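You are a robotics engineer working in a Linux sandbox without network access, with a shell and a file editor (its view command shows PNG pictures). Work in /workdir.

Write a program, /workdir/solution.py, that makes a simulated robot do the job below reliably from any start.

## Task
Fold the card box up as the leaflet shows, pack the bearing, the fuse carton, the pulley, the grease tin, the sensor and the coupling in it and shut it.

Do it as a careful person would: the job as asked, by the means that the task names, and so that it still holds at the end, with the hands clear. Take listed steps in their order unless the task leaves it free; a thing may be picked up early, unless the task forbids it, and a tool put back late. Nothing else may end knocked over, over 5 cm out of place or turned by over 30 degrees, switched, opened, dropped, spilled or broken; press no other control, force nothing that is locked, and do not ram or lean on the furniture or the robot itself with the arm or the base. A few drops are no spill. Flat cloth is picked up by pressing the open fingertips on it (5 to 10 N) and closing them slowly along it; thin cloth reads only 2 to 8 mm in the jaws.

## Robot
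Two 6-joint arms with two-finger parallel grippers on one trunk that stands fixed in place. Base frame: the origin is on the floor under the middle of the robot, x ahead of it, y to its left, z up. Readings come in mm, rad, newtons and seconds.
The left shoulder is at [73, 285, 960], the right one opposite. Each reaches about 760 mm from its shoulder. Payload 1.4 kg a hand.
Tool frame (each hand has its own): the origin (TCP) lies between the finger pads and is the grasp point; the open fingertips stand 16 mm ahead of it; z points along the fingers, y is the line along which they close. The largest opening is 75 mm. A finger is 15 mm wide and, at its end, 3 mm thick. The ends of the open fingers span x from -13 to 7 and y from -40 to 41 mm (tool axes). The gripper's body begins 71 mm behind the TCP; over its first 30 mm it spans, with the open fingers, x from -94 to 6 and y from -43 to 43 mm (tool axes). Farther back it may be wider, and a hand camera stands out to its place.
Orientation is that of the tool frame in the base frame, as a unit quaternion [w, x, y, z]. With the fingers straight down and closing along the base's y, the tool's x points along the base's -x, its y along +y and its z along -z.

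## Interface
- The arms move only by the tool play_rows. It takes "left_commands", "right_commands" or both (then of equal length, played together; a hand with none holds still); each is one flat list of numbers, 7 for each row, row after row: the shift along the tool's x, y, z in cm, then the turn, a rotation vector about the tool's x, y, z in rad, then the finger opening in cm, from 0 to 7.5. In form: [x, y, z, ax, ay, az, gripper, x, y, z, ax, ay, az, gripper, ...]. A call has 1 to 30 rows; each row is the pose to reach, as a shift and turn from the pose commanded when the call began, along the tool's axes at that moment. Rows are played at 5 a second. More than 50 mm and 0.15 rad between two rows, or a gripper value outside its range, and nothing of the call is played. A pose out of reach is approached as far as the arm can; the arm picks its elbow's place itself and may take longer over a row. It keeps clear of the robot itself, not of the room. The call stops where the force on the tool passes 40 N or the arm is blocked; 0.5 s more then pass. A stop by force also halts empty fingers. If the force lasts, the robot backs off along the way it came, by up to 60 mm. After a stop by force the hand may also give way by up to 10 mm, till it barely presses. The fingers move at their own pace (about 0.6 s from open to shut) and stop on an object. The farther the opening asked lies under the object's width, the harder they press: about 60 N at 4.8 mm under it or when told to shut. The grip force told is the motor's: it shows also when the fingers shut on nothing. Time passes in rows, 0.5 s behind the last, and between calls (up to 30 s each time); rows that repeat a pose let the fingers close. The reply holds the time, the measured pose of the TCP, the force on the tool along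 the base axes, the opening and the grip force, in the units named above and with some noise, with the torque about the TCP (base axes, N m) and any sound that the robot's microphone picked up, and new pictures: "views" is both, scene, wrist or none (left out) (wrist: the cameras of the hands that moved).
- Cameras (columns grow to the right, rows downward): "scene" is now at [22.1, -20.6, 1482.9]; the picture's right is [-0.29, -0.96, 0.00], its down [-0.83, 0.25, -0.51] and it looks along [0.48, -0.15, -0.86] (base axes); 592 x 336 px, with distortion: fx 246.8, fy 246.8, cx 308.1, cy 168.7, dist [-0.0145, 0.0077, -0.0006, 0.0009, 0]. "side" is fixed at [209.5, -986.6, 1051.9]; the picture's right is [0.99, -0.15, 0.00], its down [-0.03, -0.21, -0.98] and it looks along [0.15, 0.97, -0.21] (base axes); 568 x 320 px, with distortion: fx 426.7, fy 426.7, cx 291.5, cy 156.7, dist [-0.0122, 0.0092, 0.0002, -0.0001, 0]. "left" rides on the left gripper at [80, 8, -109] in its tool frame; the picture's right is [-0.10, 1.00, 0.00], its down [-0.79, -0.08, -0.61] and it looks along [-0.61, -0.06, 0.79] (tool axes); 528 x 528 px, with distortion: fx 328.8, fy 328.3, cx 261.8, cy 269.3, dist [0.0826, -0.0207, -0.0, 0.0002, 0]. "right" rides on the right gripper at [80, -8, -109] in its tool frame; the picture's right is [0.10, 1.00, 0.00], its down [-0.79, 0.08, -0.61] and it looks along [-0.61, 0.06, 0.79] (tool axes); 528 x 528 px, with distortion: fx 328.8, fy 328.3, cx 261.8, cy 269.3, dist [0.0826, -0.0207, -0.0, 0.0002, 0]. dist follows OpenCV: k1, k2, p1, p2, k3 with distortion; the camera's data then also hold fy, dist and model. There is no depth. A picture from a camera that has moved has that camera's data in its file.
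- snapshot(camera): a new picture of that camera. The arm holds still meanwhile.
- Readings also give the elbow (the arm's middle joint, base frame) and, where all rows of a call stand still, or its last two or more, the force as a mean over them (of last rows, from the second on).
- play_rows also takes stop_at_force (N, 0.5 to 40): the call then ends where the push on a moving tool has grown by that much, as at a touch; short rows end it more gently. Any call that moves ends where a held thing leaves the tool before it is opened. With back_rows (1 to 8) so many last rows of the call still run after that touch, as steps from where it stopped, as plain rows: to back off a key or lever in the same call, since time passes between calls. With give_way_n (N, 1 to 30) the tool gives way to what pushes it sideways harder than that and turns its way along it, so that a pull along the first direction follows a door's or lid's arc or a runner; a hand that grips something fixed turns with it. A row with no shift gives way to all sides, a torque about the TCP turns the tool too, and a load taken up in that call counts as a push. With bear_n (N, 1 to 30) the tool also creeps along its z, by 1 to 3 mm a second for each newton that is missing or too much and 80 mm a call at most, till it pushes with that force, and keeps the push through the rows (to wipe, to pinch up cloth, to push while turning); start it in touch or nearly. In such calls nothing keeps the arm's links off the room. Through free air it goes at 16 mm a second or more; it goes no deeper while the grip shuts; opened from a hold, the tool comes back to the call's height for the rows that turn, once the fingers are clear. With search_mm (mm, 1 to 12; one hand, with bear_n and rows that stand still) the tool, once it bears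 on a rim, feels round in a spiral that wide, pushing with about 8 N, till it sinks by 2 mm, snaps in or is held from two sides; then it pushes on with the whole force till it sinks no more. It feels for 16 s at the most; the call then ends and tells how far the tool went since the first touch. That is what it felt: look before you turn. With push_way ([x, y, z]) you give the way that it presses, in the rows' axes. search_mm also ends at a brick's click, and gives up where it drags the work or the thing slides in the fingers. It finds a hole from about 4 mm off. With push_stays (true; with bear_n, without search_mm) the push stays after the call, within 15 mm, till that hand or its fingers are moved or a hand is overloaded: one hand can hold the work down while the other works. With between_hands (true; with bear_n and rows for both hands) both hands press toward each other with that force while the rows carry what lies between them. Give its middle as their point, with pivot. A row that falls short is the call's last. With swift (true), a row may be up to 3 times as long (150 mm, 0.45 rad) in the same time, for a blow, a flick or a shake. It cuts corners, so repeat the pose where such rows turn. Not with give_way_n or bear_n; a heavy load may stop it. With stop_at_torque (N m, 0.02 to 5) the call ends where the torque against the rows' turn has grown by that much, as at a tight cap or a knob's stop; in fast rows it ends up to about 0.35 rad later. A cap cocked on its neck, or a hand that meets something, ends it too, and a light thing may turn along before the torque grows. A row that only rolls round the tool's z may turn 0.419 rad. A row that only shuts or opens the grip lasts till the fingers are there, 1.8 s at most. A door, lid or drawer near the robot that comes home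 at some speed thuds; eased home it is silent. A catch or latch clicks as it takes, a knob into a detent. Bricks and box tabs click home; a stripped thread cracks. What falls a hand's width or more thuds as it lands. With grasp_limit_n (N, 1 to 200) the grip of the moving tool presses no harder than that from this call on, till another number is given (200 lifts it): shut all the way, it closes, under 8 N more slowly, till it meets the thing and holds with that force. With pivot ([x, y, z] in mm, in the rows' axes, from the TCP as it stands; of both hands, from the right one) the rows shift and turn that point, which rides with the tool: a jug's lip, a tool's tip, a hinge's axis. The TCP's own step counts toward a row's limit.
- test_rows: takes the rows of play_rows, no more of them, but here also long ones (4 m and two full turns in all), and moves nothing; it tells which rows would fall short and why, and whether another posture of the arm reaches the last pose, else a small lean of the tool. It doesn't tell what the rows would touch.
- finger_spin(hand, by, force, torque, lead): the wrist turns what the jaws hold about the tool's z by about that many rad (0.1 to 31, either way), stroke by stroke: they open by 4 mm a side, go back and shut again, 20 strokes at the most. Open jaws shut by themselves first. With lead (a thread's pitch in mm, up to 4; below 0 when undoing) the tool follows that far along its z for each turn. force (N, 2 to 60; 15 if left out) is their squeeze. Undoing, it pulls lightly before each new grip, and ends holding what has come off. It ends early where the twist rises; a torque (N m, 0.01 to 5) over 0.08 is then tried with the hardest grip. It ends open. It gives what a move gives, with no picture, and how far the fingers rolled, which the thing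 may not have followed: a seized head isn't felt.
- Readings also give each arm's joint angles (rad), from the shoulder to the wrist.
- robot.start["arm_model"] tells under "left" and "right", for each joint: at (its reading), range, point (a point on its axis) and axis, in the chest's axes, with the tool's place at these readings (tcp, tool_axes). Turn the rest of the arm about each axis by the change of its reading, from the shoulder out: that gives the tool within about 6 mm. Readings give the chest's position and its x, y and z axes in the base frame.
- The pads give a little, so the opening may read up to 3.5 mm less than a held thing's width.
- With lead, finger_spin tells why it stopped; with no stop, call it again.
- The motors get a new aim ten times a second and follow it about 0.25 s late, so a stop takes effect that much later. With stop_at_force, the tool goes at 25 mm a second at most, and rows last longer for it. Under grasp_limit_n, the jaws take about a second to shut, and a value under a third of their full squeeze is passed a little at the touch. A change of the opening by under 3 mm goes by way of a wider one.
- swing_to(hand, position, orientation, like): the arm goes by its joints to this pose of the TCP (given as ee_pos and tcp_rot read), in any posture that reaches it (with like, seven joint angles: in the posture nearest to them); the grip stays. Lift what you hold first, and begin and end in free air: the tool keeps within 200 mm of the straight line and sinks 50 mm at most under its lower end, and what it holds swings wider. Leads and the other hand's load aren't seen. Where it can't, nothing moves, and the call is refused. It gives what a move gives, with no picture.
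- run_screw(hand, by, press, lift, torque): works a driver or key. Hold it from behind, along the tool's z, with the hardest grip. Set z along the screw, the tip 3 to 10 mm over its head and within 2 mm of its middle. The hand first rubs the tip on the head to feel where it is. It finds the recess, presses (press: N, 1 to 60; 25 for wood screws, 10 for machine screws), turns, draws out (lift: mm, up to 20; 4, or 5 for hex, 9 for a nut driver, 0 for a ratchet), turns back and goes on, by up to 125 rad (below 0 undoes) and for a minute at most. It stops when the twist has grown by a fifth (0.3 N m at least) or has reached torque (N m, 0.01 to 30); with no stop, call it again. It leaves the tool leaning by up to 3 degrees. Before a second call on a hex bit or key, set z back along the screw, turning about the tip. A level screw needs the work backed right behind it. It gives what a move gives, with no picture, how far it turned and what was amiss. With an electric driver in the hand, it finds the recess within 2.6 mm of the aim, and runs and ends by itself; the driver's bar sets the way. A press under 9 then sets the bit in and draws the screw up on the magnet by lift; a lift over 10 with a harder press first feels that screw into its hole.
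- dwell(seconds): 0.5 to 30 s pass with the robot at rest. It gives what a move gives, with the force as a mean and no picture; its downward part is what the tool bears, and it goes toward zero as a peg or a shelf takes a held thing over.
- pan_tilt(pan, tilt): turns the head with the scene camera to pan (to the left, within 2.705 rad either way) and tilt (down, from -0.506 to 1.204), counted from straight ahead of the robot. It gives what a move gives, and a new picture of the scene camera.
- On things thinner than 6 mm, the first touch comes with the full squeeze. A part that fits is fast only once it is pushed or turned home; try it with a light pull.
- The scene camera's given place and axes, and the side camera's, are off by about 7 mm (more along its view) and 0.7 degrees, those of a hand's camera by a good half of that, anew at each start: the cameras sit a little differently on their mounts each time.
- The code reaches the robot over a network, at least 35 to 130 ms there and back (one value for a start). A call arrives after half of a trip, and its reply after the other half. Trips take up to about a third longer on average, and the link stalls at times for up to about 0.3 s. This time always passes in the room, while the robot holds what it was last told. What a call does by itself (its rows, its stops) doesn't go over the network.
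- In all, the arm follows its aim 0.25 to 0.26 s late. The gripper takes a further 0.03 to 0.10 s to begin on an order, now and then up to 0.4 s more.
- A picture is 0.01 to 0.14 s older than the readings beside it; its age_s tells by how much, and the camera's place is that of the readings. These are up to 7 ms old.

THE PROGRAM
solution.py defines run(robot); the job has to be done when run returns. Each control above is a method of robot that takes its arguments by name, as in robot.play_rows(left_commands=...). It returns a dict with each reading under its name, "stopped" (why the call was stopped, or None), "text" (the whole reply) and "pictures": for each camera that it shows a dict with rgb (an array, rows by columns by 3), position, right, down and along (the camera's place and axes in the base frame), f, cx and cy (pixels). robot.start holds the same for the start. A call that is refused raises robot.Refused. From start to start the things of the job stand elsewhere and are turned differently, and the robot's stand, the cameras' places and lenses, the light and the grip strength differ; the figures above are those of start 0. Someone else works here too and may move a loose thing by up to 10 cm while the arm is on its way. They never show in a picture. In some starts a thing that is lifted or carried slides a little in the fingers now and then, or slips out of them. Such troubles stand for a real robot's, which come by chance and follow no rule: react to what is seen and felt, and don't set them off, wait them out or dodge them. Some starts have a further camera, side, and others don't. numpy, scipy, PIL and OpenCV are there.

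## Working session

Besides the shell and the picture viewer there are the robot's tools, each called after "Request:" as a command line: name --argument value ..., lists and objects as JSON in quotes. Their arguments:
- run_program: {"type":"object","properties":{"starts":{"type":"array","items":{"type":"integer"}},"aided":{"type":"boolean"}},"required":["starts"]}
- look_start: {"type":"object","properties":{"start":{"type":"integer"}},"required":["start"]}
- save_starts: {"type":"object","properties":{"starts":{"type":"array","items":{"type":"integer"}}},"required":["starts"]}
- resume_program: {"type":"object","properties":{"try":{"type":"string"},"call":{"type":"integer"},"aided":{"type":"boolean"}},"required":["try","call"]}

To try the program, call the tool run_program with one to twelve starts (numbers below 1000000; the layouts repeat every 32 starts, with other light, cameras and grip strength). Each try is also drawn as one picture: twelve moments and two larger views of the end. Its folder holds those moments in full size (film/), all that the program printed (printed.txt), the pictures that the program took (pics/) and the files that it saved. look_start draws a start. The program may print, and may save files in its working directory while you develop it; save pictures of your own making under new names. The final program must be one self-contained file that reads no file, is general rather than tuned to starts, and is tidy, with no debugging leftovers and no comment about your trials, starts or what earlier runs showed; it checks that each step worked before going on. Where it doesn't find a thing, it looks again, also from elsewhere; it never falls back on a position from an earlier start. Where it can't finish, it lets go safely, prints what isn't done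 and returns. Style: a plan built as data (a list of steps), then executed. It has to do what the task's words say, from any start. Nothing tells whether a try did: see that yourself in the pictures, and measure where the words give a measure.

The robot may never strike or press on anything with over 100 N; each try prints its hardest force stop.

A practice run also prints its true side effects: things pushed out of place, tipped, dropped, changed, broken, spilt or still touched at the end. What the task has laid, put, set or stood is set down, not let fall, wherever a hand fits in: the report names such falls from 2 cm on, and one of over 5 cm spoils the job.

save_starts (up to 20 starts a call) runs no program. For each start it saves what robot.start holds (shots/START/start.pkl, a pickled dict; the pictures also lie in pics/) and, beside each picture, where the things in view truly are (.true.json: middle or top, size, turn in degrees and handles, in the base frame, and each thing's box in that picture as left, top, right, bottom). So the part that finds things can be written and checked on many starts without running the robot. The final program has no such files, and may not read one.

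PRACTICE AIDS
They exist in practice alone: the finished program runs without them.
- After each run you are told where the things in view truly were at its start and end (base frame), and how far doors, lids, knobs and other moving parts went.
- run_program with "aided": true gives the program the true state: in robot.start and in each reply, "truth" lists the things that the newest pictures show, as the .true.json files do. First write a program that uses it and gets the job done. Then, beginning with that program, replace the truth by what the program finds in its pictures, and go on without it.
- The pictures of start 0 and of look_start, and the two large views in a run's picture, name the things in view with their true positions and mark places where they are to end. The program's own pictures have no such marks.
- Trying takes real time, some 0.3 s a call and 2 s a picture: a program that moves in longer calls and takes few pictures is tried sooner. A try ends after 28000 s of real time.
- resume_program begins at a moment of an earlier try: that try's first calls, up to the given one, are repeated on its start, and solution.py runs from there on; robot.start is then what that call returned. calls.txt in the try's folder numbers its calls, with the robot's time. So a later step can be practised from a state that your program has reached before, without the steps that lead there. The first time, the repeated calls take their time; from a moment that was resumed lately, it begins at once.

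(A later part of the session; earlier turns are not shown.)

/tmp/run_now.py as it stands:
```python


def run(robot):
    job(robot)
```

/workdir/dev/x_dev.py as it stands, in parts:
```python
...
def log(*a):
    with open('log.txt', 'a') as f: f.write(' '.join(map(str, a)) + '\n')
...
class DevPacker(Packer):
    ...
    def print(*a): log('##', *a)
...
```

```bash
cd /workdir; grep -v "settle\|glance\|station\| table at" runs/073_start1/log.txt | sed 's/ 74[12] / /; s/ felt \[[^]]*\]//' | tr -s ' ' | cut -c1-175
```

```text
calibrated 43 71.3 {'bearing': '[472 -328 744]', 'fuse carton': '[485 -238 744]', 'pulley': '[392 -318 744]', 'grease tin': '[402 -228 744]', 'sensor': '[312 -310 744]', 'coup
SURVEY 45 t 74 cpu 13 [308 75 -76] [1.4 2.2 0. ] lying 6 packed 0
== lift the right side
> 45 right p [127 20 33] z [-12 0 -99] x [0 -100 0] hold [-36 0 6] [59 10 -80] [-79 30 -54] -20
 55 pry 0.02 at [36 32 21] err [-77 12 9] w 47.9 hold [-3 -1 -1] box [307 73 -76 0]
 59 pry -0.00 at [35 33 22] err [-79 13 9] w 47.9 hold [-3 -2 -1] box [307 73 -76 0]
 63 pry 0.06 at [40 27 24] err [-74 7 11] w 47.9 hold [-3 -2 -1] side_r:4 box [307 73 -76 0]
 67 pry 0.83 at [102 20 25] err [-12 0 12] w 49.0 hold [-3 -2 -1] side_r:43 box [307 73 -76 0]
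 71 pry 0.31 at [61 21 27] err [-51 1 11] w 48.4 hold [-3 -1 -1] side_r:104 box [307 73 -75 0]
 76 pry 0.42 at [68 26 13] err [-44 6 -2] w 48.4 hold [1 -5 0] side_r:103 side_l:2 box [307 77 744 -75 1]
## lift the right side: the edge of the side_r keeps slipping
SURVEY 89 t 174 cpu 22 [310 75 -73] [ 0.6 1.8 -0.2] side_r:50(50) lying 6 packed 0
== raise the right side
> 89 right p [153 0 60] z [-57 0 -82] x [0 -100 0] hold [-54 0 4] [18 11 -98] [-84 -51 -21] -20
 102 reached 147.5 at [62 1 19] err [8 1 12] w 0.0 hold [-2 1 -1] side_r:147 ear_br:-28 ear_fr:-28 box [309 73 -73 0]
SURVEY 113 t 230 cpu 27 [310 76 -73] [ 1.4 2.7 -0.3] side_r:87(87) ear_fr:-6(-13) ear_br:-13(-13) lying 6 packed 0
== lift the left side
> 113 left p [-127 20 33] z [12 0 -99] x [0 -100 0] hold [18 0 6] [-66 11 -75] [75 9 -65] -19
 122 pry 0.91 at [-108 20 14] err [6 0 1] w 49.0 hold [1 -3 -4] side_l:26 side_r:87 ear_br:-13 ear_fr:-13 box [309 73 -73 0]
 126 pry 0.84 at [-99 19 22] err [13 -1 6] w 49.0 hold [1 -3 -4] side_l:50 side_r:87 ear_br:-13 ear_fr:-13 box [309 73 -73 0]
SURVEY 138 t 300 cpu 36 [310 77 -74] [-0. 3.1 -0.5] side_r:86(87) side_l:24(25) ear_fr:-14(-13) ear_br:-13(-13) lying 6 packed 0
== raise the left side
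> 138 left p [-158 0 46] z [50 -29 -82] x [-15 -96 25] hold [36 -22 4] [-13 16 -98] [63 -75 -21] -20
 150 reached 149.7 at [-61 5 20] err [-6 5 10] w 0.0 hold [0 -4 -3] side_l:152 side_r:87 ear_bl:-45 ear_fr:-13 ear_fl:-50 box [310 73 -73 0]
SURVEY 161 t 356 cpu 40 [310 75 -74] [ 0.2 2. -0.7] side_r:87(87) side_l:89(90) ear_fr:-14(-13) ear_fl:1(-26) ear_br:-14(-13) ear_bl:1(-24) lying 6 packed 0
== fold the back right ear in
> 161 right p [105 108 80] z [-14 19 -97] x [39 -89 -23] hold [-36 -44 5] [46 0 -89] [-85 28 -44] -12
 171 twisted at [79 40 29] err [5 -2 -3] w 12.9 hold [-1 -3 -1] ear_br:147 side_r:82 side_l:90 ear_fl:-26 box [310 73 -73 0]
SURVEY 182 t 413 cpu 45 [310 75 -75] [ 1.2 3.6 -0. ] side_r:84(84) side_l:86(90) ear_fr:-11(-13) ear_fl:-2(-26) ear_br:87(87) ear_bl:1(-24) lying 6 packed 0
== fold the front right ear in
> 182 right p [95 0 86] z [-10 0 -99] x [0 -100 0]
 185 pinched at [94 -1 32] err [-1 -1 0] w 2.2 side_r:84 ear_br:87 ear_fr:-13 side_l:90 box [309 72 -75 0]
 186 slid at [103 82 32] err [-1 1 0] w 2.2 side_r:84 ear_br:87 ear_fr:-13 side_l:90 box [415 90 -89 0]
## fold the front right ear in: the box had to be slid to a better place
SURVEY 195 t 448 cpu 51 [415 92 -90] [-0.1 1.9 -0.6] side_r:82(84) side_l:89(90) ear_fr:-13(-13) ear_fl:-21(-26) ear_br:86(87) ear_bl:-4 lying 6 packed 0
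== fold the front right ear in
> 195 right p [111 -108 79] z [-22 -19 -96] x [37 89 -26] hold [-36 44 4] [31 5 -95] [-50 -84 -21] -12
 202 twisted at [77 -43 30] err [3 0 -1] w 12.3 hold [-1 -3 -1] ear_fr:140 side_r:79 side_l:90 ear_bl:-24 ear_br:87 box [416 90 -89 0]
SURVEY 213 t 504 cpu 56 [416 92 -89] [ 0.1 2.7 -0.3] side_r:82(83) side_l:88(90) ear_fr:83(83) ear_fl:-28(-26) ear_br:85(87) ear_bl:-5 lying 6 packed 0
== fold the front left ear in
> 213 left p [-111 -105 80] z [4 0 -100] x [-67 74 -3] hold [36 22 5] [-57 -7 -82] [67 -62 -41] -12
 224 twisted at [-78 -42 25] err [-5 0 -6] w 12.9 hold [1 1 -4] ear_fl:130 ear_br:87 side_l:80 side_r:83 ear_fr:83 box [420 91 -92 0]
SURVEY 235 t 567 cpu 64 [420 91 -91] [1.9 2.5 0.2] side_r:82(83) side_l:85(86) ear_fr:83(83) ear_fl:76(77) ear_br:88(87) ear_bl:-6(-24) lying 6 packed 0
== fold the back left ear in
> 235 left p [-102 109 80] z [17 19 -97] x [-38 -89 -24] hold [36 -22 5] [-42 37 -83] [-3 -92 -40] -12
 244 twisted at [-78 45 30] err [-5 2 -2] w 12.3 hold [2 -5 -4] ear_bl:143 side_l:80 ear_fr:82 side_r:83 ear_br:87 box [418 89 -90 0]
SURVEY 255 t 625 cpu 68 [419 92 -90] [1.2 1.5 0.2] side_r:82(83) side_l:83(84) ear_fr:81(82) ear_fl:76(77) ear_br:87(87) ear_bl:84(85) lying 6 packed 0
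== lift the front wall
> 255 right p [95 0 86] z [-13 0 -99] x [0 -100 0]
 258 pinched at [93 -1 30] err [-2 -1 -1] w 2.2 side_r:83 ear_br:87 ear_fr:82 ear_bl:85 ear_fl:77 box [418 93 -90 0]
 259 slid at [87 -23 30] err [-2 -1 -2] w 2.2 side_r:83 ear_br:87 ear_fr:82 ear_bl:84 ear_fl:77 box [432 93 -112 0]
## lift the front wall: the box had to be slid to a better place
SURVEY 268 t 665 cpu 81 [433 95 -112] [ 1.4 2.3 -0.2] side_r:82(83) side_l:83(84) ear_fr:82(82) ear_fl:77(77) ear_br:85(87) ear_bl:84(84) inner:4(-0) lying 6 packed 0
== lift the front wall
> 268 left p [-20 -164 34] z [17 12 -98] x [98 -2 17] hold [0 -22 5] [-33 -34 -88] [91 -35 -21] -20
 279 pry 0.82 at [-22 -139 40] err [-2 8 6] w 48.4 hold [6 -6 -5] inner:11 top:12 front:15 ear_fl:76 ear_fr:82 side_r:83 side_l:84 ear_br:87 box [432 93 -112 0]
 283 pry 0.23 at [-22 -110 49] err [-2 32 5] w 47.9 hold [7 -6 -5] ear_fl:77 front:4 ear_fr:82 side_r:83 side_l:84 ear_br:87 box [433 92 -112 0]
 287 pry 0.73 at [-21 -131 51] err [-1 11 8] w 48.4 hold [7 -5 -5] inner:10 top:11 front:27 ear_fl:77 ear_fr:82 side_r:83 side_l:84 ear_br:87 box [433 91 -113 0]
SURVEY 299 t 746 cpu 87 [435 93 -113] [0.6 2.2 0.1] side_r:83(83) side_l:84(84) ear_fr:82(82) ear_fl:76(77) ear_br:87(87) ear_bl:83(84) front:8(9) lying 6 packed 0
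== lift the front wall
> 299 left p [-20 -164 34] z [17 12 -98] x [98 -2 17] hold [0 -22 5] [-33 -34 -88] [91 -35 -21] -20
 310 pry 0.83 at [-19 -140 42] err [1 7 8] w 48.4 hold [1 -2 -5] inner:5 top:6 front:21 ear_fl:77 ear_fr:82 side_r:83 side_l:84 ear_br:87 box [433 90 -113 0]
 314 pry 0.76 at [-21 -133 51] err [-1 10 7] w 48.4 hold [1 -1 -5] inner:8 top:9 front:28 ear_fl:77 ear_fr:82 side_r:83 side_l:84 ear_br:87 box [434 90 -113 0]
SURVEY 326 t 816 cpu 94 [434 93 -113] [ 0.2 2.8 -0.3] side_r:83(83) side_l:84(84) ear_fr:82(82) ear_fl:76(77) ear_br:86(87) ear_bl:83(84) front:9(10) lying 6 packed 0
== raise the front wall
> 326 left p [0 -162 46] z [62 11 -78] x [-79 9 -61] hold [54 22 4] [-27 -16 -95] [92 -34 -21] -20
 337 around at [2 -83 55] err [2 3 -1] w 13.7 hold [11 -4 -5] inner:2 top:3 side_r:82 front:75 ear_br:87 ear_fl:86 ear_fr:87 box [434 90 -113 0]
 338 grasp at [2 -83 54] err [2 1 2] w 2.2 hold [11 -3 -5] top:3 side_r:82 front:80 ear_br:87 ear_fl:87 ear_fr:88 box [434 90 -113 0]
 339 curl at [2 -74 55] err [2 5 -1] w 2.2 hold [11 -4 -5] top:8 inner:2 side_r:82 front:91 ear_br:87 ear_fl:91 ear_fr:91 box [434 90 -113 0]
 340 curl at [1 -83 54] err [1 8 1] w 2.2 hold [11 -3 -5] top:24 inner:4 side_r:82 front:80 ear_br:87 ear_fl:87 ear_fr:88 box [434 90 -113 0]
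 341 curl at [0 -107 42] err [0 2 0] w 2.2 hold [11 -3 -6] top:62 inner:4 front:48 side_r:82 ear_br:87 ear_fl:79 ear_fr:83 box [434 90 -113 0]
 342 curl at [0 -116 29] err [0 3 4] w 2.2 hold [11 -4 -6] top:87 inner:6 front:29 side_r:82 ear_br:87 ear_fl:77 ear_fr:83 box [434 90 -113 0]
 343 curl at [0 -118 21] err [0 4 10] w 2.2 hold [11 -4 -5] inner:8 top:97 front:20 side_r:82 ear_br:87 ear_fl:73 ear_fr:83 box [434 90 -113 0]
 345 curl at [2 -112 36] err [2 0 -1] w 2.2 hold [11 -4 -5] inner:2 top:76 front:37 side_r:82 ear_br:87 ear_fl:73 ear_fr:83 box [434 89 -113 0]
 346 curl at [1 -93 98] err [1 -1 -1] w 25.8 hold [11 -3 -5] side_r:82 ear_br:87 top:58 front:37 ear_fl:73 ear_fr:83 box [434 89 -113 0]
SURVEY 356 t 888 cpu 103 [435 93 -113] [ 1. 2.8 -0.5] side_r:82(82) side_l:78(80) ear_fr:81(83) ear_fl:71(73) ear_br:85(87) ear_bl:85(84) front:37(37) top:45(58) inner:18(1) l
== fold the front left ear in
## fold the front left ear in: there is no place for the box where the arms can do it
SURVEY 363 t 912 cpu 111 [436 92 -113] [ 2.5 1.9 -0.4] side_r:81(82) side_l:79(80) ear_fr:83(83) ear_fl:71(73) ear_br:87(87) ear_bl:86 front:35(37) top:44(58) inner:19(1) lyin
== fold the front left ear in
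## fold the front left ear in: there is no place for the box where the arms can do it
SURVEY 370 t 934 cpu 119 [436 92 -113] [ 2.1 1.6 -0.5] side_r:81(82) side_l:79(80) ear_fr:82(83) ear_fl:72(73) ear_br:85(87) ear_bl:85(84) front:36(37) top:43(58) inner:19(1) 
== fold the front left ear in
## fold the front left ear in: there is no place for the box where the arms can do it
SURVEY 377 t 957 cpu 128 [437 91 -113] [ 2.5 1.2 -0.4] side_r:83(82) side_l:79(80) ear_fr:82(83) ear_fl:71(73) ear_br:84(87) ear_bl:85 front:36(37) top:43(58) inner:20(1) lyin
FAILED could not fold the front left ear in
```

```bash
cd /workdir; cat > dev/lg.sh <<'EOF'
#!/bin/bash
# compact log of a run: dev/lg.sh run_prefix [from pattern] [to pattern]
cd /workdir; for d in $(ls -d runs/${1:-$(ls runs | tail -1 | cut -c1-3)}*); do echo "--- $d"; awk -v a="${2:-.}" -v b="${3:-NEVERMATCH}" '$0~a{p=1} p&&$0~b{exit} p' $d/log.txt | grep -v "settle\|glance\|station\| table at\|^calibrated" | python3 -c "
import sys,re
for l in sys.stdin:
    l=l.rstrip()
    l=re.sub(r'(side_[rl]|ear_..):(8[1-9]|9[0-3])(\((8[1-9]|9[0-3])\))?(?![\d(])','',l)
    l=re.sub(r'front:(89|90|91) |top:8[1-4] |inner:9[5-8] ','',l) if 'roll' not in l and 'rock' not in l else l
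    l=re.sub(r' 74[12] ',' ',l); l=re.sub(r'the commanded pose is now the measured one|\(the readings are from after the stop\)|lying 6 packed 0| cpu \d+','',l)
    l=re.sub(r'(hold \[[^]]*\]) \[[^]]*\] \[[^]]*\]',r'\1',l)
    if l.startswith('  ') and '${BOX:-0}'=='0': l=re.sub(r' box \[.*','',l)
    print(re.sub(' +',' ',l)[:${W:-150}])
"; tail -3 $d/printed.txt | cut -c1-200; done; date
EOF
dev/lg.sh 073_start2 "== lift the front"
```

```text
--- runs/073_start2
== lift the front wall
> 249 right p [95 0 86] z [-11 0 -99] x [0 -100 0]
 253 pinched at [92 -3 31] err [-2 -3 0] felt [0 0 1] w 2.2 ear_fl:79 
 254 slid at [94 44 32] err [4 -3 0] felt [0 0 2] w 2.2 ear_fl:79 
## lift the front wall: the box had to be slid to a better place
SURVEY 263 t 688 [454 95 -100] [-2.7 8.5 0.6] ear_fl:79(79) ear_br:79(81) 
== lift the front wall
> 263 left p [-20 -164 34] z [17 12 -98] x [98 -2 17] hold [0 0 5] -20
 272 pry 0.91 at [-22 -143 35] err [-2 4 3] felt [1 5 -1] w 48.4 hold [8 2 -4] inner:10 top:11 front:14 ear_fl:79 
 276 pry -0.04 at [-14 -95 47] err [6 47 5] felt [1 0 -2] w 48.0 hold [8 3 -3] ear_fl:79 ear_br:80 
 280 pry 0.02 at [-16 -97 46] err [4 45 4] felt [1 0 -2] w 48.0 hold [8 4 -3] ear_fl:79 ear_br:80 
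 284 pry -0.02 at [-16 -96 47] err [4 46 5] felt [1 0 -2] w 48.0 hold [8 3 -4] ear_fl:79 ear_br:80 
 288 pry 0.03 at [-15 -98 47] err [5 44 6] felt [1 0 -2] w 48.0 hold [8 2 -4] ear_fl:79 ear_br:80 
 292 pry 0.03 at [-14 -98 46] err [6 44 3] felt [0 0 -1] w 48.0 hold [8 2 -4] ear_fl:78 ear_br:80 
## lift the front wall: the edge of the front keeps slipping
SURVEY 304 t 792 [457 92 -101] [-2.5 8.6 -0.1] ear_fl:78(78) ear_br:80(80) 
== lift the front wall
> 304 left p [-20 -164 34] z [17 12 -98] x [98 -2 17] hold [0 0 5] -20
 313 pry 0.91 at [-21 -144 35] err [-1 4 3] felt [1 6 -1] w 48.4 hold [1 -4 -5] inner:9 top:10 front:15 ear_fl:78 ear_br:80 
 317 pry 0.12 at [-16 -103 49] err [4 39 7] felt [1 1 -3] w 48.0 hold [1 -4 -5] ear_fl:78 ear_br:80 
 321 pry 0.09 at [-16 -101 49] err [4 41 7] felt [1 1 -3] w 48.0 hold [0 -1 -3] ear_fl:78 front:2 ear_br:80 
 325 pry 0.08 at [-15 -101 50] err [5 41 8] felt [1 1 -2] w 48.0 hold [0 -1 -3] ear_fl:78 front:2 ear_br:80 
 329 pry 0.18 at [-16 -106 48] err [4 36 6] felt [1 2 -1] w 48.0 hold [0 0 -3] ear_fl:78 front:2 ear_br:80 
 333 pry 0.19 at [-16 -106 47] err [4 36 5] felt [1 2 -2] w 48.0 hold [2 -3 -5] ear_fl:78 front:2 ear_br:80 
## lift the front wall: the edge of the front keeps slipping
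SURVEY 345 t 897 [460 90 -101] [-2.5 7.6 0.5] ear_fl:79(78) ear_br:80(80) 
== lift the front wall
> 345 left p [-20 -164 34] z [17 12 -98] x [98 -2 17] hold [0 0 5] -20
 352 pry 0.91 at [-21 -144 35] err [-1 3 2] felt [1 6 -1] w 48.4 hold [8 -7 -6] inner:8 top:9 front:17 ear_fl:78 ear_br:80
 356 pry -0.01 at [-15 -96 46] err [5 46 4] felt [0 0 -1] w 48.0 hold [8 -7 -6] ear_fl:79 front:4 ear_br:80
 360 pry 0.84 at [-19 -136 46] err [1 6 5] felt [1 5 -2] w 48.4 hold [8 -7 -5] inner:11 top:12 front:25 ear_fl:79 ear_br:80
SURVEY 372 t 976 [460 88 -102] [-2.6 7.4 0.3] ear_fl:80(79) ear_br:79(80) front:7(8) 
== lift the front wall
> 372 left p [-20 -164 34] z [17 12 -98] x [98 -2 17] hold [0 0 5] -20
 383 pry 0.85 at [-20 -141 42] err [0 6 9] felt [2 6 -3] w 48.4 hold [3 1 -4] inner:6 top:7 front:22 ear_fl:79 ear_br:80 
 387 pry 0.78 at [-20 -133 52] err [0 9 10] felt [2 5 -3] w 48.4 hold [4 0 -5] inner:9 top:10 front:28 ear_fl:79 ear_br:80 
SURVEY 399 t 1049 [460 90 -102] [-3.1 9.2 0.3] ear_fl:80(79) ear_br:77(80) front:8(10) 
== raise the front wall
> 399 left p [-15 -162 48] z [62 11 -78] x [-79 9 -61] hold [54 22 4] -20
 412 around at [-12 -82 58] err [3 4 2] felt [1 3 -4] w 13.9 hold [2 3 -3] top:2 front:77 ear_br:80 
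 413 grasp at [-13 -82 57] err [2 2 9] felt [1 3 -3] w 2.2 hold [2 3 -3] front:83 ear_br:80 
 414 curl at [-14 -74 58] err [1 5 1] felt [0 1 0] w 2.2 hold [2 3 -3] inner:3 top:7 ear_br:80 
 415 curl at [-13 -81 58] err [2 10 4] felt [0 -3 -2] w 2.2 hold [4 5 -3] inner:10 top:15 front:83 ear_br:80 
 416 curl at [-13 -105 46] err [2 4 4] felt [1 -4 -5] w 2.2 hold [2 4 -2] inner:10 top:54 front:50 ear_br:80 ear_fl:80 
 417 curl at [-14 -117 28] err [1 2 3] felt [0 -3 -6] w 2.2 hold [3 4 -3] inner:10 top:87 front:24 ear_br:80 ear_fl:79 
 418 curl at [-14 -114 27] err [1 8 17] felt [1 -1 -12] w 2.2 hold [3 5 -3] inner:10 top:88 front:27 ear_br:80 
 420 curl at [-14 -109 42] err [1 4 5] felt [1 -1 -3] w 2.2 hold [2 3 -3] inner:6 top:67 front:42 ear_br:80 ear_fl:79 
 421 curl at [-16 -89 103] err [-1 2 4] felt [1 0 -3] w 25.7 hold [2 3 -3] ear_br:80 top:52 ear_fl:79 front:42 
SURVEY 431 t 1126 [461 90 -102] [-1.8 8.8 0.1] ear_fr:80(81) ear_fl:77(79) ear_br:84(80) front:42(42) top:40(52) inner:15(1) 
== roll the front wall over the ears
> 431 left p [-12 -146 105] z [0 41 -91] x [100 0 0] hold [36 22 5] -18
 440 roll at [-11 -148 53] err [1 -1 -2] felt [-1 -1 3] w 53.9 hold [7 2 -3] top:52 ear_br:80 front:42 ear_fl:79 
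 441 roll at [-12 -138 59] err [0 -1 -1] felt [0 0 1] w 53.9 hold [7 2 -3] top:52 ear_br:80 front:42 ear_fl:79 
 442 roll at [-12 -111 65] err [0 -3 -2] felt [0 1 0] w 53.9 hold [7 2 -3] top:55 ear_br:80 front:62 
 443 roll at [-12 -86 62] err [0 1 -2] felt [-1 0 1] w 53.9 hold [7 1 -3] top:62 inner:2 front:78 ear_br:80 side_r:80 
 444 roll at [-12 -75 55] err [0 -2 -3] felt [-1 1 -2] w 53.9 hold [7 1 -3] top:68 inner:4 front:84 ear_br:80 ear_fl:94 ear_fr:94
 445 roll at [-11 -63 44] err [1 -3 -2] felt [0 2 -6] w 44.4 hold [7 1 -3] top:78 inner:7 front:89 ear_br:80 ear_fl:100 ear_fr:102
 446 roll at [-12 -62 34] err [0 -4 -4] felt [-1 1 -5] w 41.8 hold [7 1 -3] top:97 inner:11 front:89 ear_br:80 
 447 roll at [-12 -62 31] err [0 -1 1] felt [0 2 -6] w 34.8 hold [7 1 -3] top:98 inner:22 front:89 ear_br:80 
 lag left [4 4 -12] 14 0.02 [-5 38 -4 -28 21 -1] [-1 0 2] 2
 lag right [-51 -41 -84] 107 0.27 [18 135 44 84 116 -33] [2 0 0] 2
 !! 448 ['stopped in row 2 (left hand): the held thing left the tool; ']
 449 roll at [-11 -63 27] err [1 1 4] felt [0 2 -6] w 30.4 hold [6 2 -3] top:97 inner:37 front:89 ear_br:80 
 450 roll at [-11 -67 24] err [1 -1 6] felt [0 2 0] w 24.4 hold [6 2 -3] top:98 inner:58 front:90 ear_br:80 
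 451 rock -8 at [-12 -71 25] err [0 -5 7] felt [0 2 -4] w 10.6 hold [6 3 -3] top:70 inner:110 front:90 ear_br:80 
 !! 452 ['heard: click, click']
 452 rock -14 at [-13 -72 25] err [-1 -6 6] felt [0 2 -4] w 13.0 hold [5 4 -3] top:82 inner:99 front:91 ear_br:80 
SURVEY 463 t 1203 [466 90 -103] [ 0.2 8.2 -0.1] ear_br:81(80) 
== raise the back wall
> 463 left p [0 -73 86] z [0 0 -100] x [-100 0 0]
 468 pinched at [4 -70 35] err [4 3 4] felt [-1 0 -3] w 8.8 ear_br:80
 469 slid at [-94 -127 36] err [3 8 3] felt [-1 0 -4] w 8.6 ear_br:80
## raise the back wall: the box had to be slid to a better place
SURVEY 478 t 1239 [427 178 -118] [-2.3 7.5 0.3] ear_br:79(80) 
== raise the back wall
> 478 right p [146 181 105] z [-84 -14 -53] x [22 -97 -9] hold [0 -73 31] -5
 489 pinched at [102 194 66] err [1 4 -1] felt [-1 -1 -1] w 2.2 hold [-2 -7 4] wing_r:30 lid:4
 490 rising at [97 139 111] err [-4 5 2] felt [2 -4 2] w 2.2 hold [-4 0 4] wing_r:30 lid:10 
 492 risen at [96 71 126] err [-5 -2 3] felt [2 -6 1] w 2.2 hold [-4 1 4] wing_r:30 lid:2 
SURVEY 503 t 1305 [427 183 -117] [-2.8 9.3 -0.2] back:40(41) lid:5(4) wing_r:16(15) tuck:4(0) 
== bend the right wing
> 503 left p [92 0 86] z [0 0 -100] x [0 -100 0]
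 508 pinched at [93 -2 32] err [1 -2 0] felt [0 0 -1] w 2.2 back:41 wing_r:15
 509 slid at [72 8 32] err [-4 2 0] felt [1 0 -1] w 2.2 back:41 wing_r:15
## bend the right wing: the box had to be slid to a better place
SURVEY 518 t 1348 [489 93 168] [-2. 9. 0.1] back:39(40) lid:6(4) wing_r:15(15) 
== bend the right wing
> 518 right p [118 226 153] z [-32 -59 -74] x [-88 47 1] hold [0 0 4] -16
 528 pinched at [117 188 114] err [0 2 -3] felt [4 3 4] w 2.0 hold [4 2 -4] wing_r:20 back:37
 529 wringing at [88 175 127] err [-1 4 -4] felt [0 0 1] w 2.0 hold [3 1 -4] wing_r:90 back:36
 531 wrung at [60 189 114] err [2 3 -2] felt [0 0 0] w 2.0 hold [4 1 -4] wing_r:160 tuck:-14 lid:5
SURVEY 542 t 1413 [490 93 168] [-0.2 8.9 -0. ] back:36(37) lid:5(4) wing_r:95(95) 
== bend the left wing
> 542 left p [0 -73 86] z [-26 0 -97] x [97 0 -26]
 545 pinched at [1 -73 29] err [1 0 -3] felt [1 0 3] w 8.8 
 546 slid at [-35 -66 31] err [-1 -2 -2] felt [1 0 3] w 8.8 
## bend the left wing: the box had to be slid to a better place
SURVEY 555 t 1454 [477 111 123] [-1.6 7.6 0.1] back:37(37) lid:4(3) wing_r:88(95) tuck:-4(-1) 
== bend the left wing
> 555 right p [-119 241 138] z [32 -64 -70] x [88 47 -2] hold [0 0 4] -16
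 563 pinched at [-117 194 107] err [1 3 -3] felt [2 -3 -4] w 1.8 hold [0 2 -3] wing_l:18 back:34
 564 wringing at [-85 181 120] err [3 2 -6] felt [0 -1 0] w 1.8 hold [0 2 -3] wing_l:88 
 566 wrung at [-57 194 101] err [1 2 -9] felt [1 1 1] w 2.0 hold [1 0 -3] wing_l:159 tuck:-14 lid:16
SURVEY 577 t 1516 [479 112 125] [-0.1 8.5 -0.2] ear_br:80(83) back:27(29) lid:5(3) wing_r:83(95) wing_l:95(94) tuck:-3(-1) 
== raise the back wall
> 577 left p [0 -73 86] z [-26 0 -97] x [97 0 -26]
 580 pinched at [0 -73 31] err [0 1 0] felt [1 0 2] w 8.8 
 582 slid at [126 59 31] err [-1 -2 -2] felt [0 1 1] w 8.8 
## raise the back wall: the box had to be slid to a better place
SURVEY 591 t 1558 [423 147 -123] [-2.5 10. 0.3] back:31(30) wing_r:74(95) wing_l:95(94) tuck:-6(-1) 
== bend the right wing
> 591 left p [92 0 86] z [0 0 -100] x [0 -100 0]
 595 pinched at [92 -2 27] err [0 -2 -4] felt [0 0 2] w 2.2 back:30 
 596 slid at [25 -16 30] err [-4 -2 -2] felt [1 0 2] w 2.0 back:30 
## bend the right wing: the box had to be slid to a better place
SURVEY 605 t 1595 [485 103 162] [ 0.7 10.1 -0.2] back:29(30) lid:4(3) wing_r:92(95) wing_l:94(94) tuck:-5(-1) lying 5 packed 0
== bend the tuck
> 605 left p [92 25 86] z [0 0 -100] x [0 100 0]
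 608 pinched at [93 26 28] err [1 1 -3] felt [1 -1 2] w 2.2 back:30 wing_r:95
 610 slid at [0 -31 29] err [0 -1 -4] felt [0 0 2] w 2.2 back:30 wing_r:95
## bend the tuck: the box had to be slid to a better place
SURVEY 619 t 1639 [407 90 12] [-1.8 8.6 0. ] back:29(30) lid:4(3) wing_r:95(95) wing_l:95(94) 
== bend the tuck
> 619 left p [0 314 148] z [26 -44 -86] x [-97 -12 -23] hold [-54 -22 5] -14
## bend the tuck: the box is not where it was
SURVEY 632 t 1669 [391 137 -1] [-0.7 8.5 0.3] ear_bl:79(85) back:33(32) wing_r:96(95) wing_l:96(94) 
== bend the tuck
> 632 left p [-20 309 158] z [50 -37 -78] x [-87 -21 -45] hold [0 -22 4] -14
## bend the tuck: the box is not where it was
SURVEY 645 t 1698 [370 200 1] [-1.7 8.4 0.7] ear_bl:79(85) back:34(33) lid:2(3) wing_r:96(95) wing_l:94(94) 
== bend the tuck
> 645 left p [0 302 167] z [50 -35 -79] x [-87 -20 -46] hold [0 0 5] -14
 653 pinched at [-4 237 130] err [-4 -3 0] felt [0 0 0] w 2.2 hold [-7 -3 -2] tuck:28 lid:6
 655 bent at [-2 233 100] err [-2 0 -3] felt [-1 -1 1] w 2.2 hold [-6 -3 -2] tuck:117 lid:4 wing_l:94
SURVEY 666 t 1754 [373 202 0] [-0.2 8.7 0.3] back:38(38) lid:4(4) wing_r:97(95) wing_l:93(94) tuck:67(68) 
== pack the bearing
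> 666 left p [0 -73 86] z [0 0 -100] x [-100 0 0]
 671 pinched at [2 -74 34] err [2 0 3] felt [0 0 -3] w 8.8 
 672 slid at [4 -223 36] err [-1 0 4] felt [0 0 -1] w 8.8 
## pack the bearing: the box had to be slid to a better place
SURVEY 675 t 1780 [387 50 -8] [-0.5 6.4 0.4] ear_br:78 back:37 lid:5(4) wing_r:97 wing_l:90(94) tuck:66(68) 
== pack the bearing
 682 took right at [-48 -188 8] err [-2 3 -1] z [0 0 -100] w 41.1
 689 put right at [-58 36 8] err [-6 -1 0] z [0 0 -100] w 41.1
SURVEY 693 t 1810 [388 50 -8] [-0.4 6.3 0.3] ear_br:73 ear_bl:79 back:36 lid:6(4) wing_r:96 wing_l:88(94) tuck:66(68) lying 5 packed 1
== pack the fuse carton
## pack the fuse carton: no hand can take the fuse carton
SURVEY 694 t 1810 [388 50 -8] [-0.5 6. 0.3] ear_br:71 ear_bl:77 back:36 lid:6(4) wing_r:96 wing_l:75(94) tuck:66(68) lying 5 packed 1
== fold the back right ear in
> 694 left p [0 -73 86] z [0 0 -100] x [-100 0 0]
 697 pinched at [0 -72 26] err [0 1 -6] felt [0 0 3] w 8.8 
 698 slid at [-78 57 27] err [0 3 -5] felt [-1 -1 4] w 8.8 
## fold the back right ear in: the box had to be slid to a better place
SURVEY 707 t 1856 [386 101 -105] [-2.8 8.3 -0.4] back:35(37) lid:5 wing_r:94(95) wing_l:95(94) tuck:70 lying 5 packed 1
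== pack the fuse carton
## pack the fuse carton: no hand can take the fuse carton
SURVEY 708 t 1856 [388 100 -105] [-0.6 7.5 -0.3] back:34 lid:4 wing_r:89 wing_l:94 tuck:70 lying 5 packed 1
== pack the fuse carton
## pack the fuse carton: no hand can take the fuse carton
SURVEY 709 t 1856 [388 100 -105] [-0.7 7.5 -0.2] back:34 lid:4 wing_r:87 wing_l:94 tuck:70 lying 5 packed 1
== pack the fuse carton
## pack the fuse carton: no hand can take the fuse carton
SURVEY 710 t 1856 [389 101 -105] [-0.4 7.5 -0.2] back:34 lid:4 wing_r:86 wing_l:95 tuck:69 lying 5 packed 1
== pack the fuse carton
## pack the fuse carton: no hand can take the fuse carton
SURVEY 711 t 1856 [388 101 -105] [-0.7 7.5 -0.2] back:34 lid:4 wing_r:86 wing_l:94 tuck:69 lying 5 packed 1
== pack the fuse carton
## pack the fuse carton: no hand can take the fuse carton
SURVEY 712 t 1856 [389 101 -105] [-0.5 7.6 -0.2] back:34 lid:4 wing_r:86 wing_l:94 tuck:69 lying 5 packed 1
FAILED could not pack the fuse carton
FAILED could not pack the fuse carton 712 1856.0
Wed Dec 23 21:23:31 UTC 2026
```

```bash
cd /workdir; ls; wc -l src/* dev/*; cat dev/full.sh dev/mk.sh dev/lg.sh dev/dry.sh
```

```text
__pycache__
dev
old
pics
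runs
shots
solution.py
src
start0
   168 src/a_math.py
   109 src/b_box.py
    62 src/c_shape.py
   369 src/d_see.py
   117 src/e_things.py
   102 src/f_move.py
   218 src/g_cell.py
   238 src/h_look.py
   713 src/i_fold.py
   133 src/j_pack.py
    57 src/k_plan.py
    11 dev/an1.py
    13 dev/an2.py
    67 dev/base0.py
   195 dev/c_see0.py
    37 dev/cal1.py
    30 dev/cal2.py
    39 dev/cal3.py
    36 dev/cal4.py
    13 dev/cal5.py
     4 dev/dry.sh
   221 dev/e_exp.py
    39 dev/fake.py
    60 dev/flat.py
     2 dev/full.sh
    19 dev/grip.py
     2 dev/last.sh
     1 dev/leaflets.json
    13 dev/lg.sh
    35 dev/lib.py
    37 dev/maps.py
     2 dev/mk.sh
    17 dev/mont.py
    20 dev/ortho0.py
    27 dev/ortho1.py
    30 dev/stations.py
    13 dev/t1.py
    14 dev/t2.py
    17 dev/t3.py
    18 dev/t4.py
    13 dev/t5.py
    31 dev/t_kin.py
    14 dev/tips.py
   132 dev/x_dev.py
  3508 total
#!/bin/bash
printf '\n\ndef run(robot):\n    job(robot%s)\n' "$1" | /workdir/dev/mk.sh
#!/bin/bash
cd /workdir; cat > /tmp/run_now.py; cat src/*.py dev/x_dev.py /tmp/run_now.py > solution.py; python3 -m py_compile solution.py
#!/bin/bash
# compact log of a run: dev/lg.sh run_prefix [from pattern] [to pattern]
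cd /workdir; for d in $(ls -d runs/${1:-$(ls runs | tail -1 | cut -c1-3)}*); do echo "--- $d"; awk -v a="${2:-.}" -v b="${3:-NEVERMATCH}" '$0~a{p=1} p&&$0~b{exit} p' $d/log.txt | grep -v "settle\|glance\|station\| table at\|^calibrated" | python3 -c "
import sys,re
for l in sys.stdin:
    l=l.rstrip()
    l=re.sub(r'(side_[rl]|ear_..):(8[1-9]|9[0-3])(\((8[1-9]|9[0-3])\))?(?![\d(])','',l)
    l=re.sub(r'front:(89|90|91) |top:8[1-4] |inner:9[5-8] ','',l) if 'roll' not in l and 'rock' not in l else l
    l=re.sub(r' 74[12] ',' ',l); l=re.sub(r'the commanded pose is now the measured one|\(the readings are from after the stop\)|lying 6 packed 0| cpu \d+','',l)
    l=re.sub(r'(hold \[[^]]*\]) \[[^]]*\] \[[^]]*\]',r'\1',l)
    if l.startswith('  ') and '${BOX:-0}'=='0': l=re.sub(r' box \[.*','',l)
    print(re.sub(' +',' ',l)[:${W:-150}])
"; tail -3 $d/printed.txt | cut -c1-200; done; date
#!/bin/bash
# dry runs of several layouts, one after the other
export OMP_NUM_THREADS=1 OPENBLAS_NUM_THREADS=1
for s in "$@"; do echo "$s: $(timeout 900 python3 -u /workdir/dev/fake.py $s 2>&1 | tail -3 | tr '\n' ' ')"; done
```

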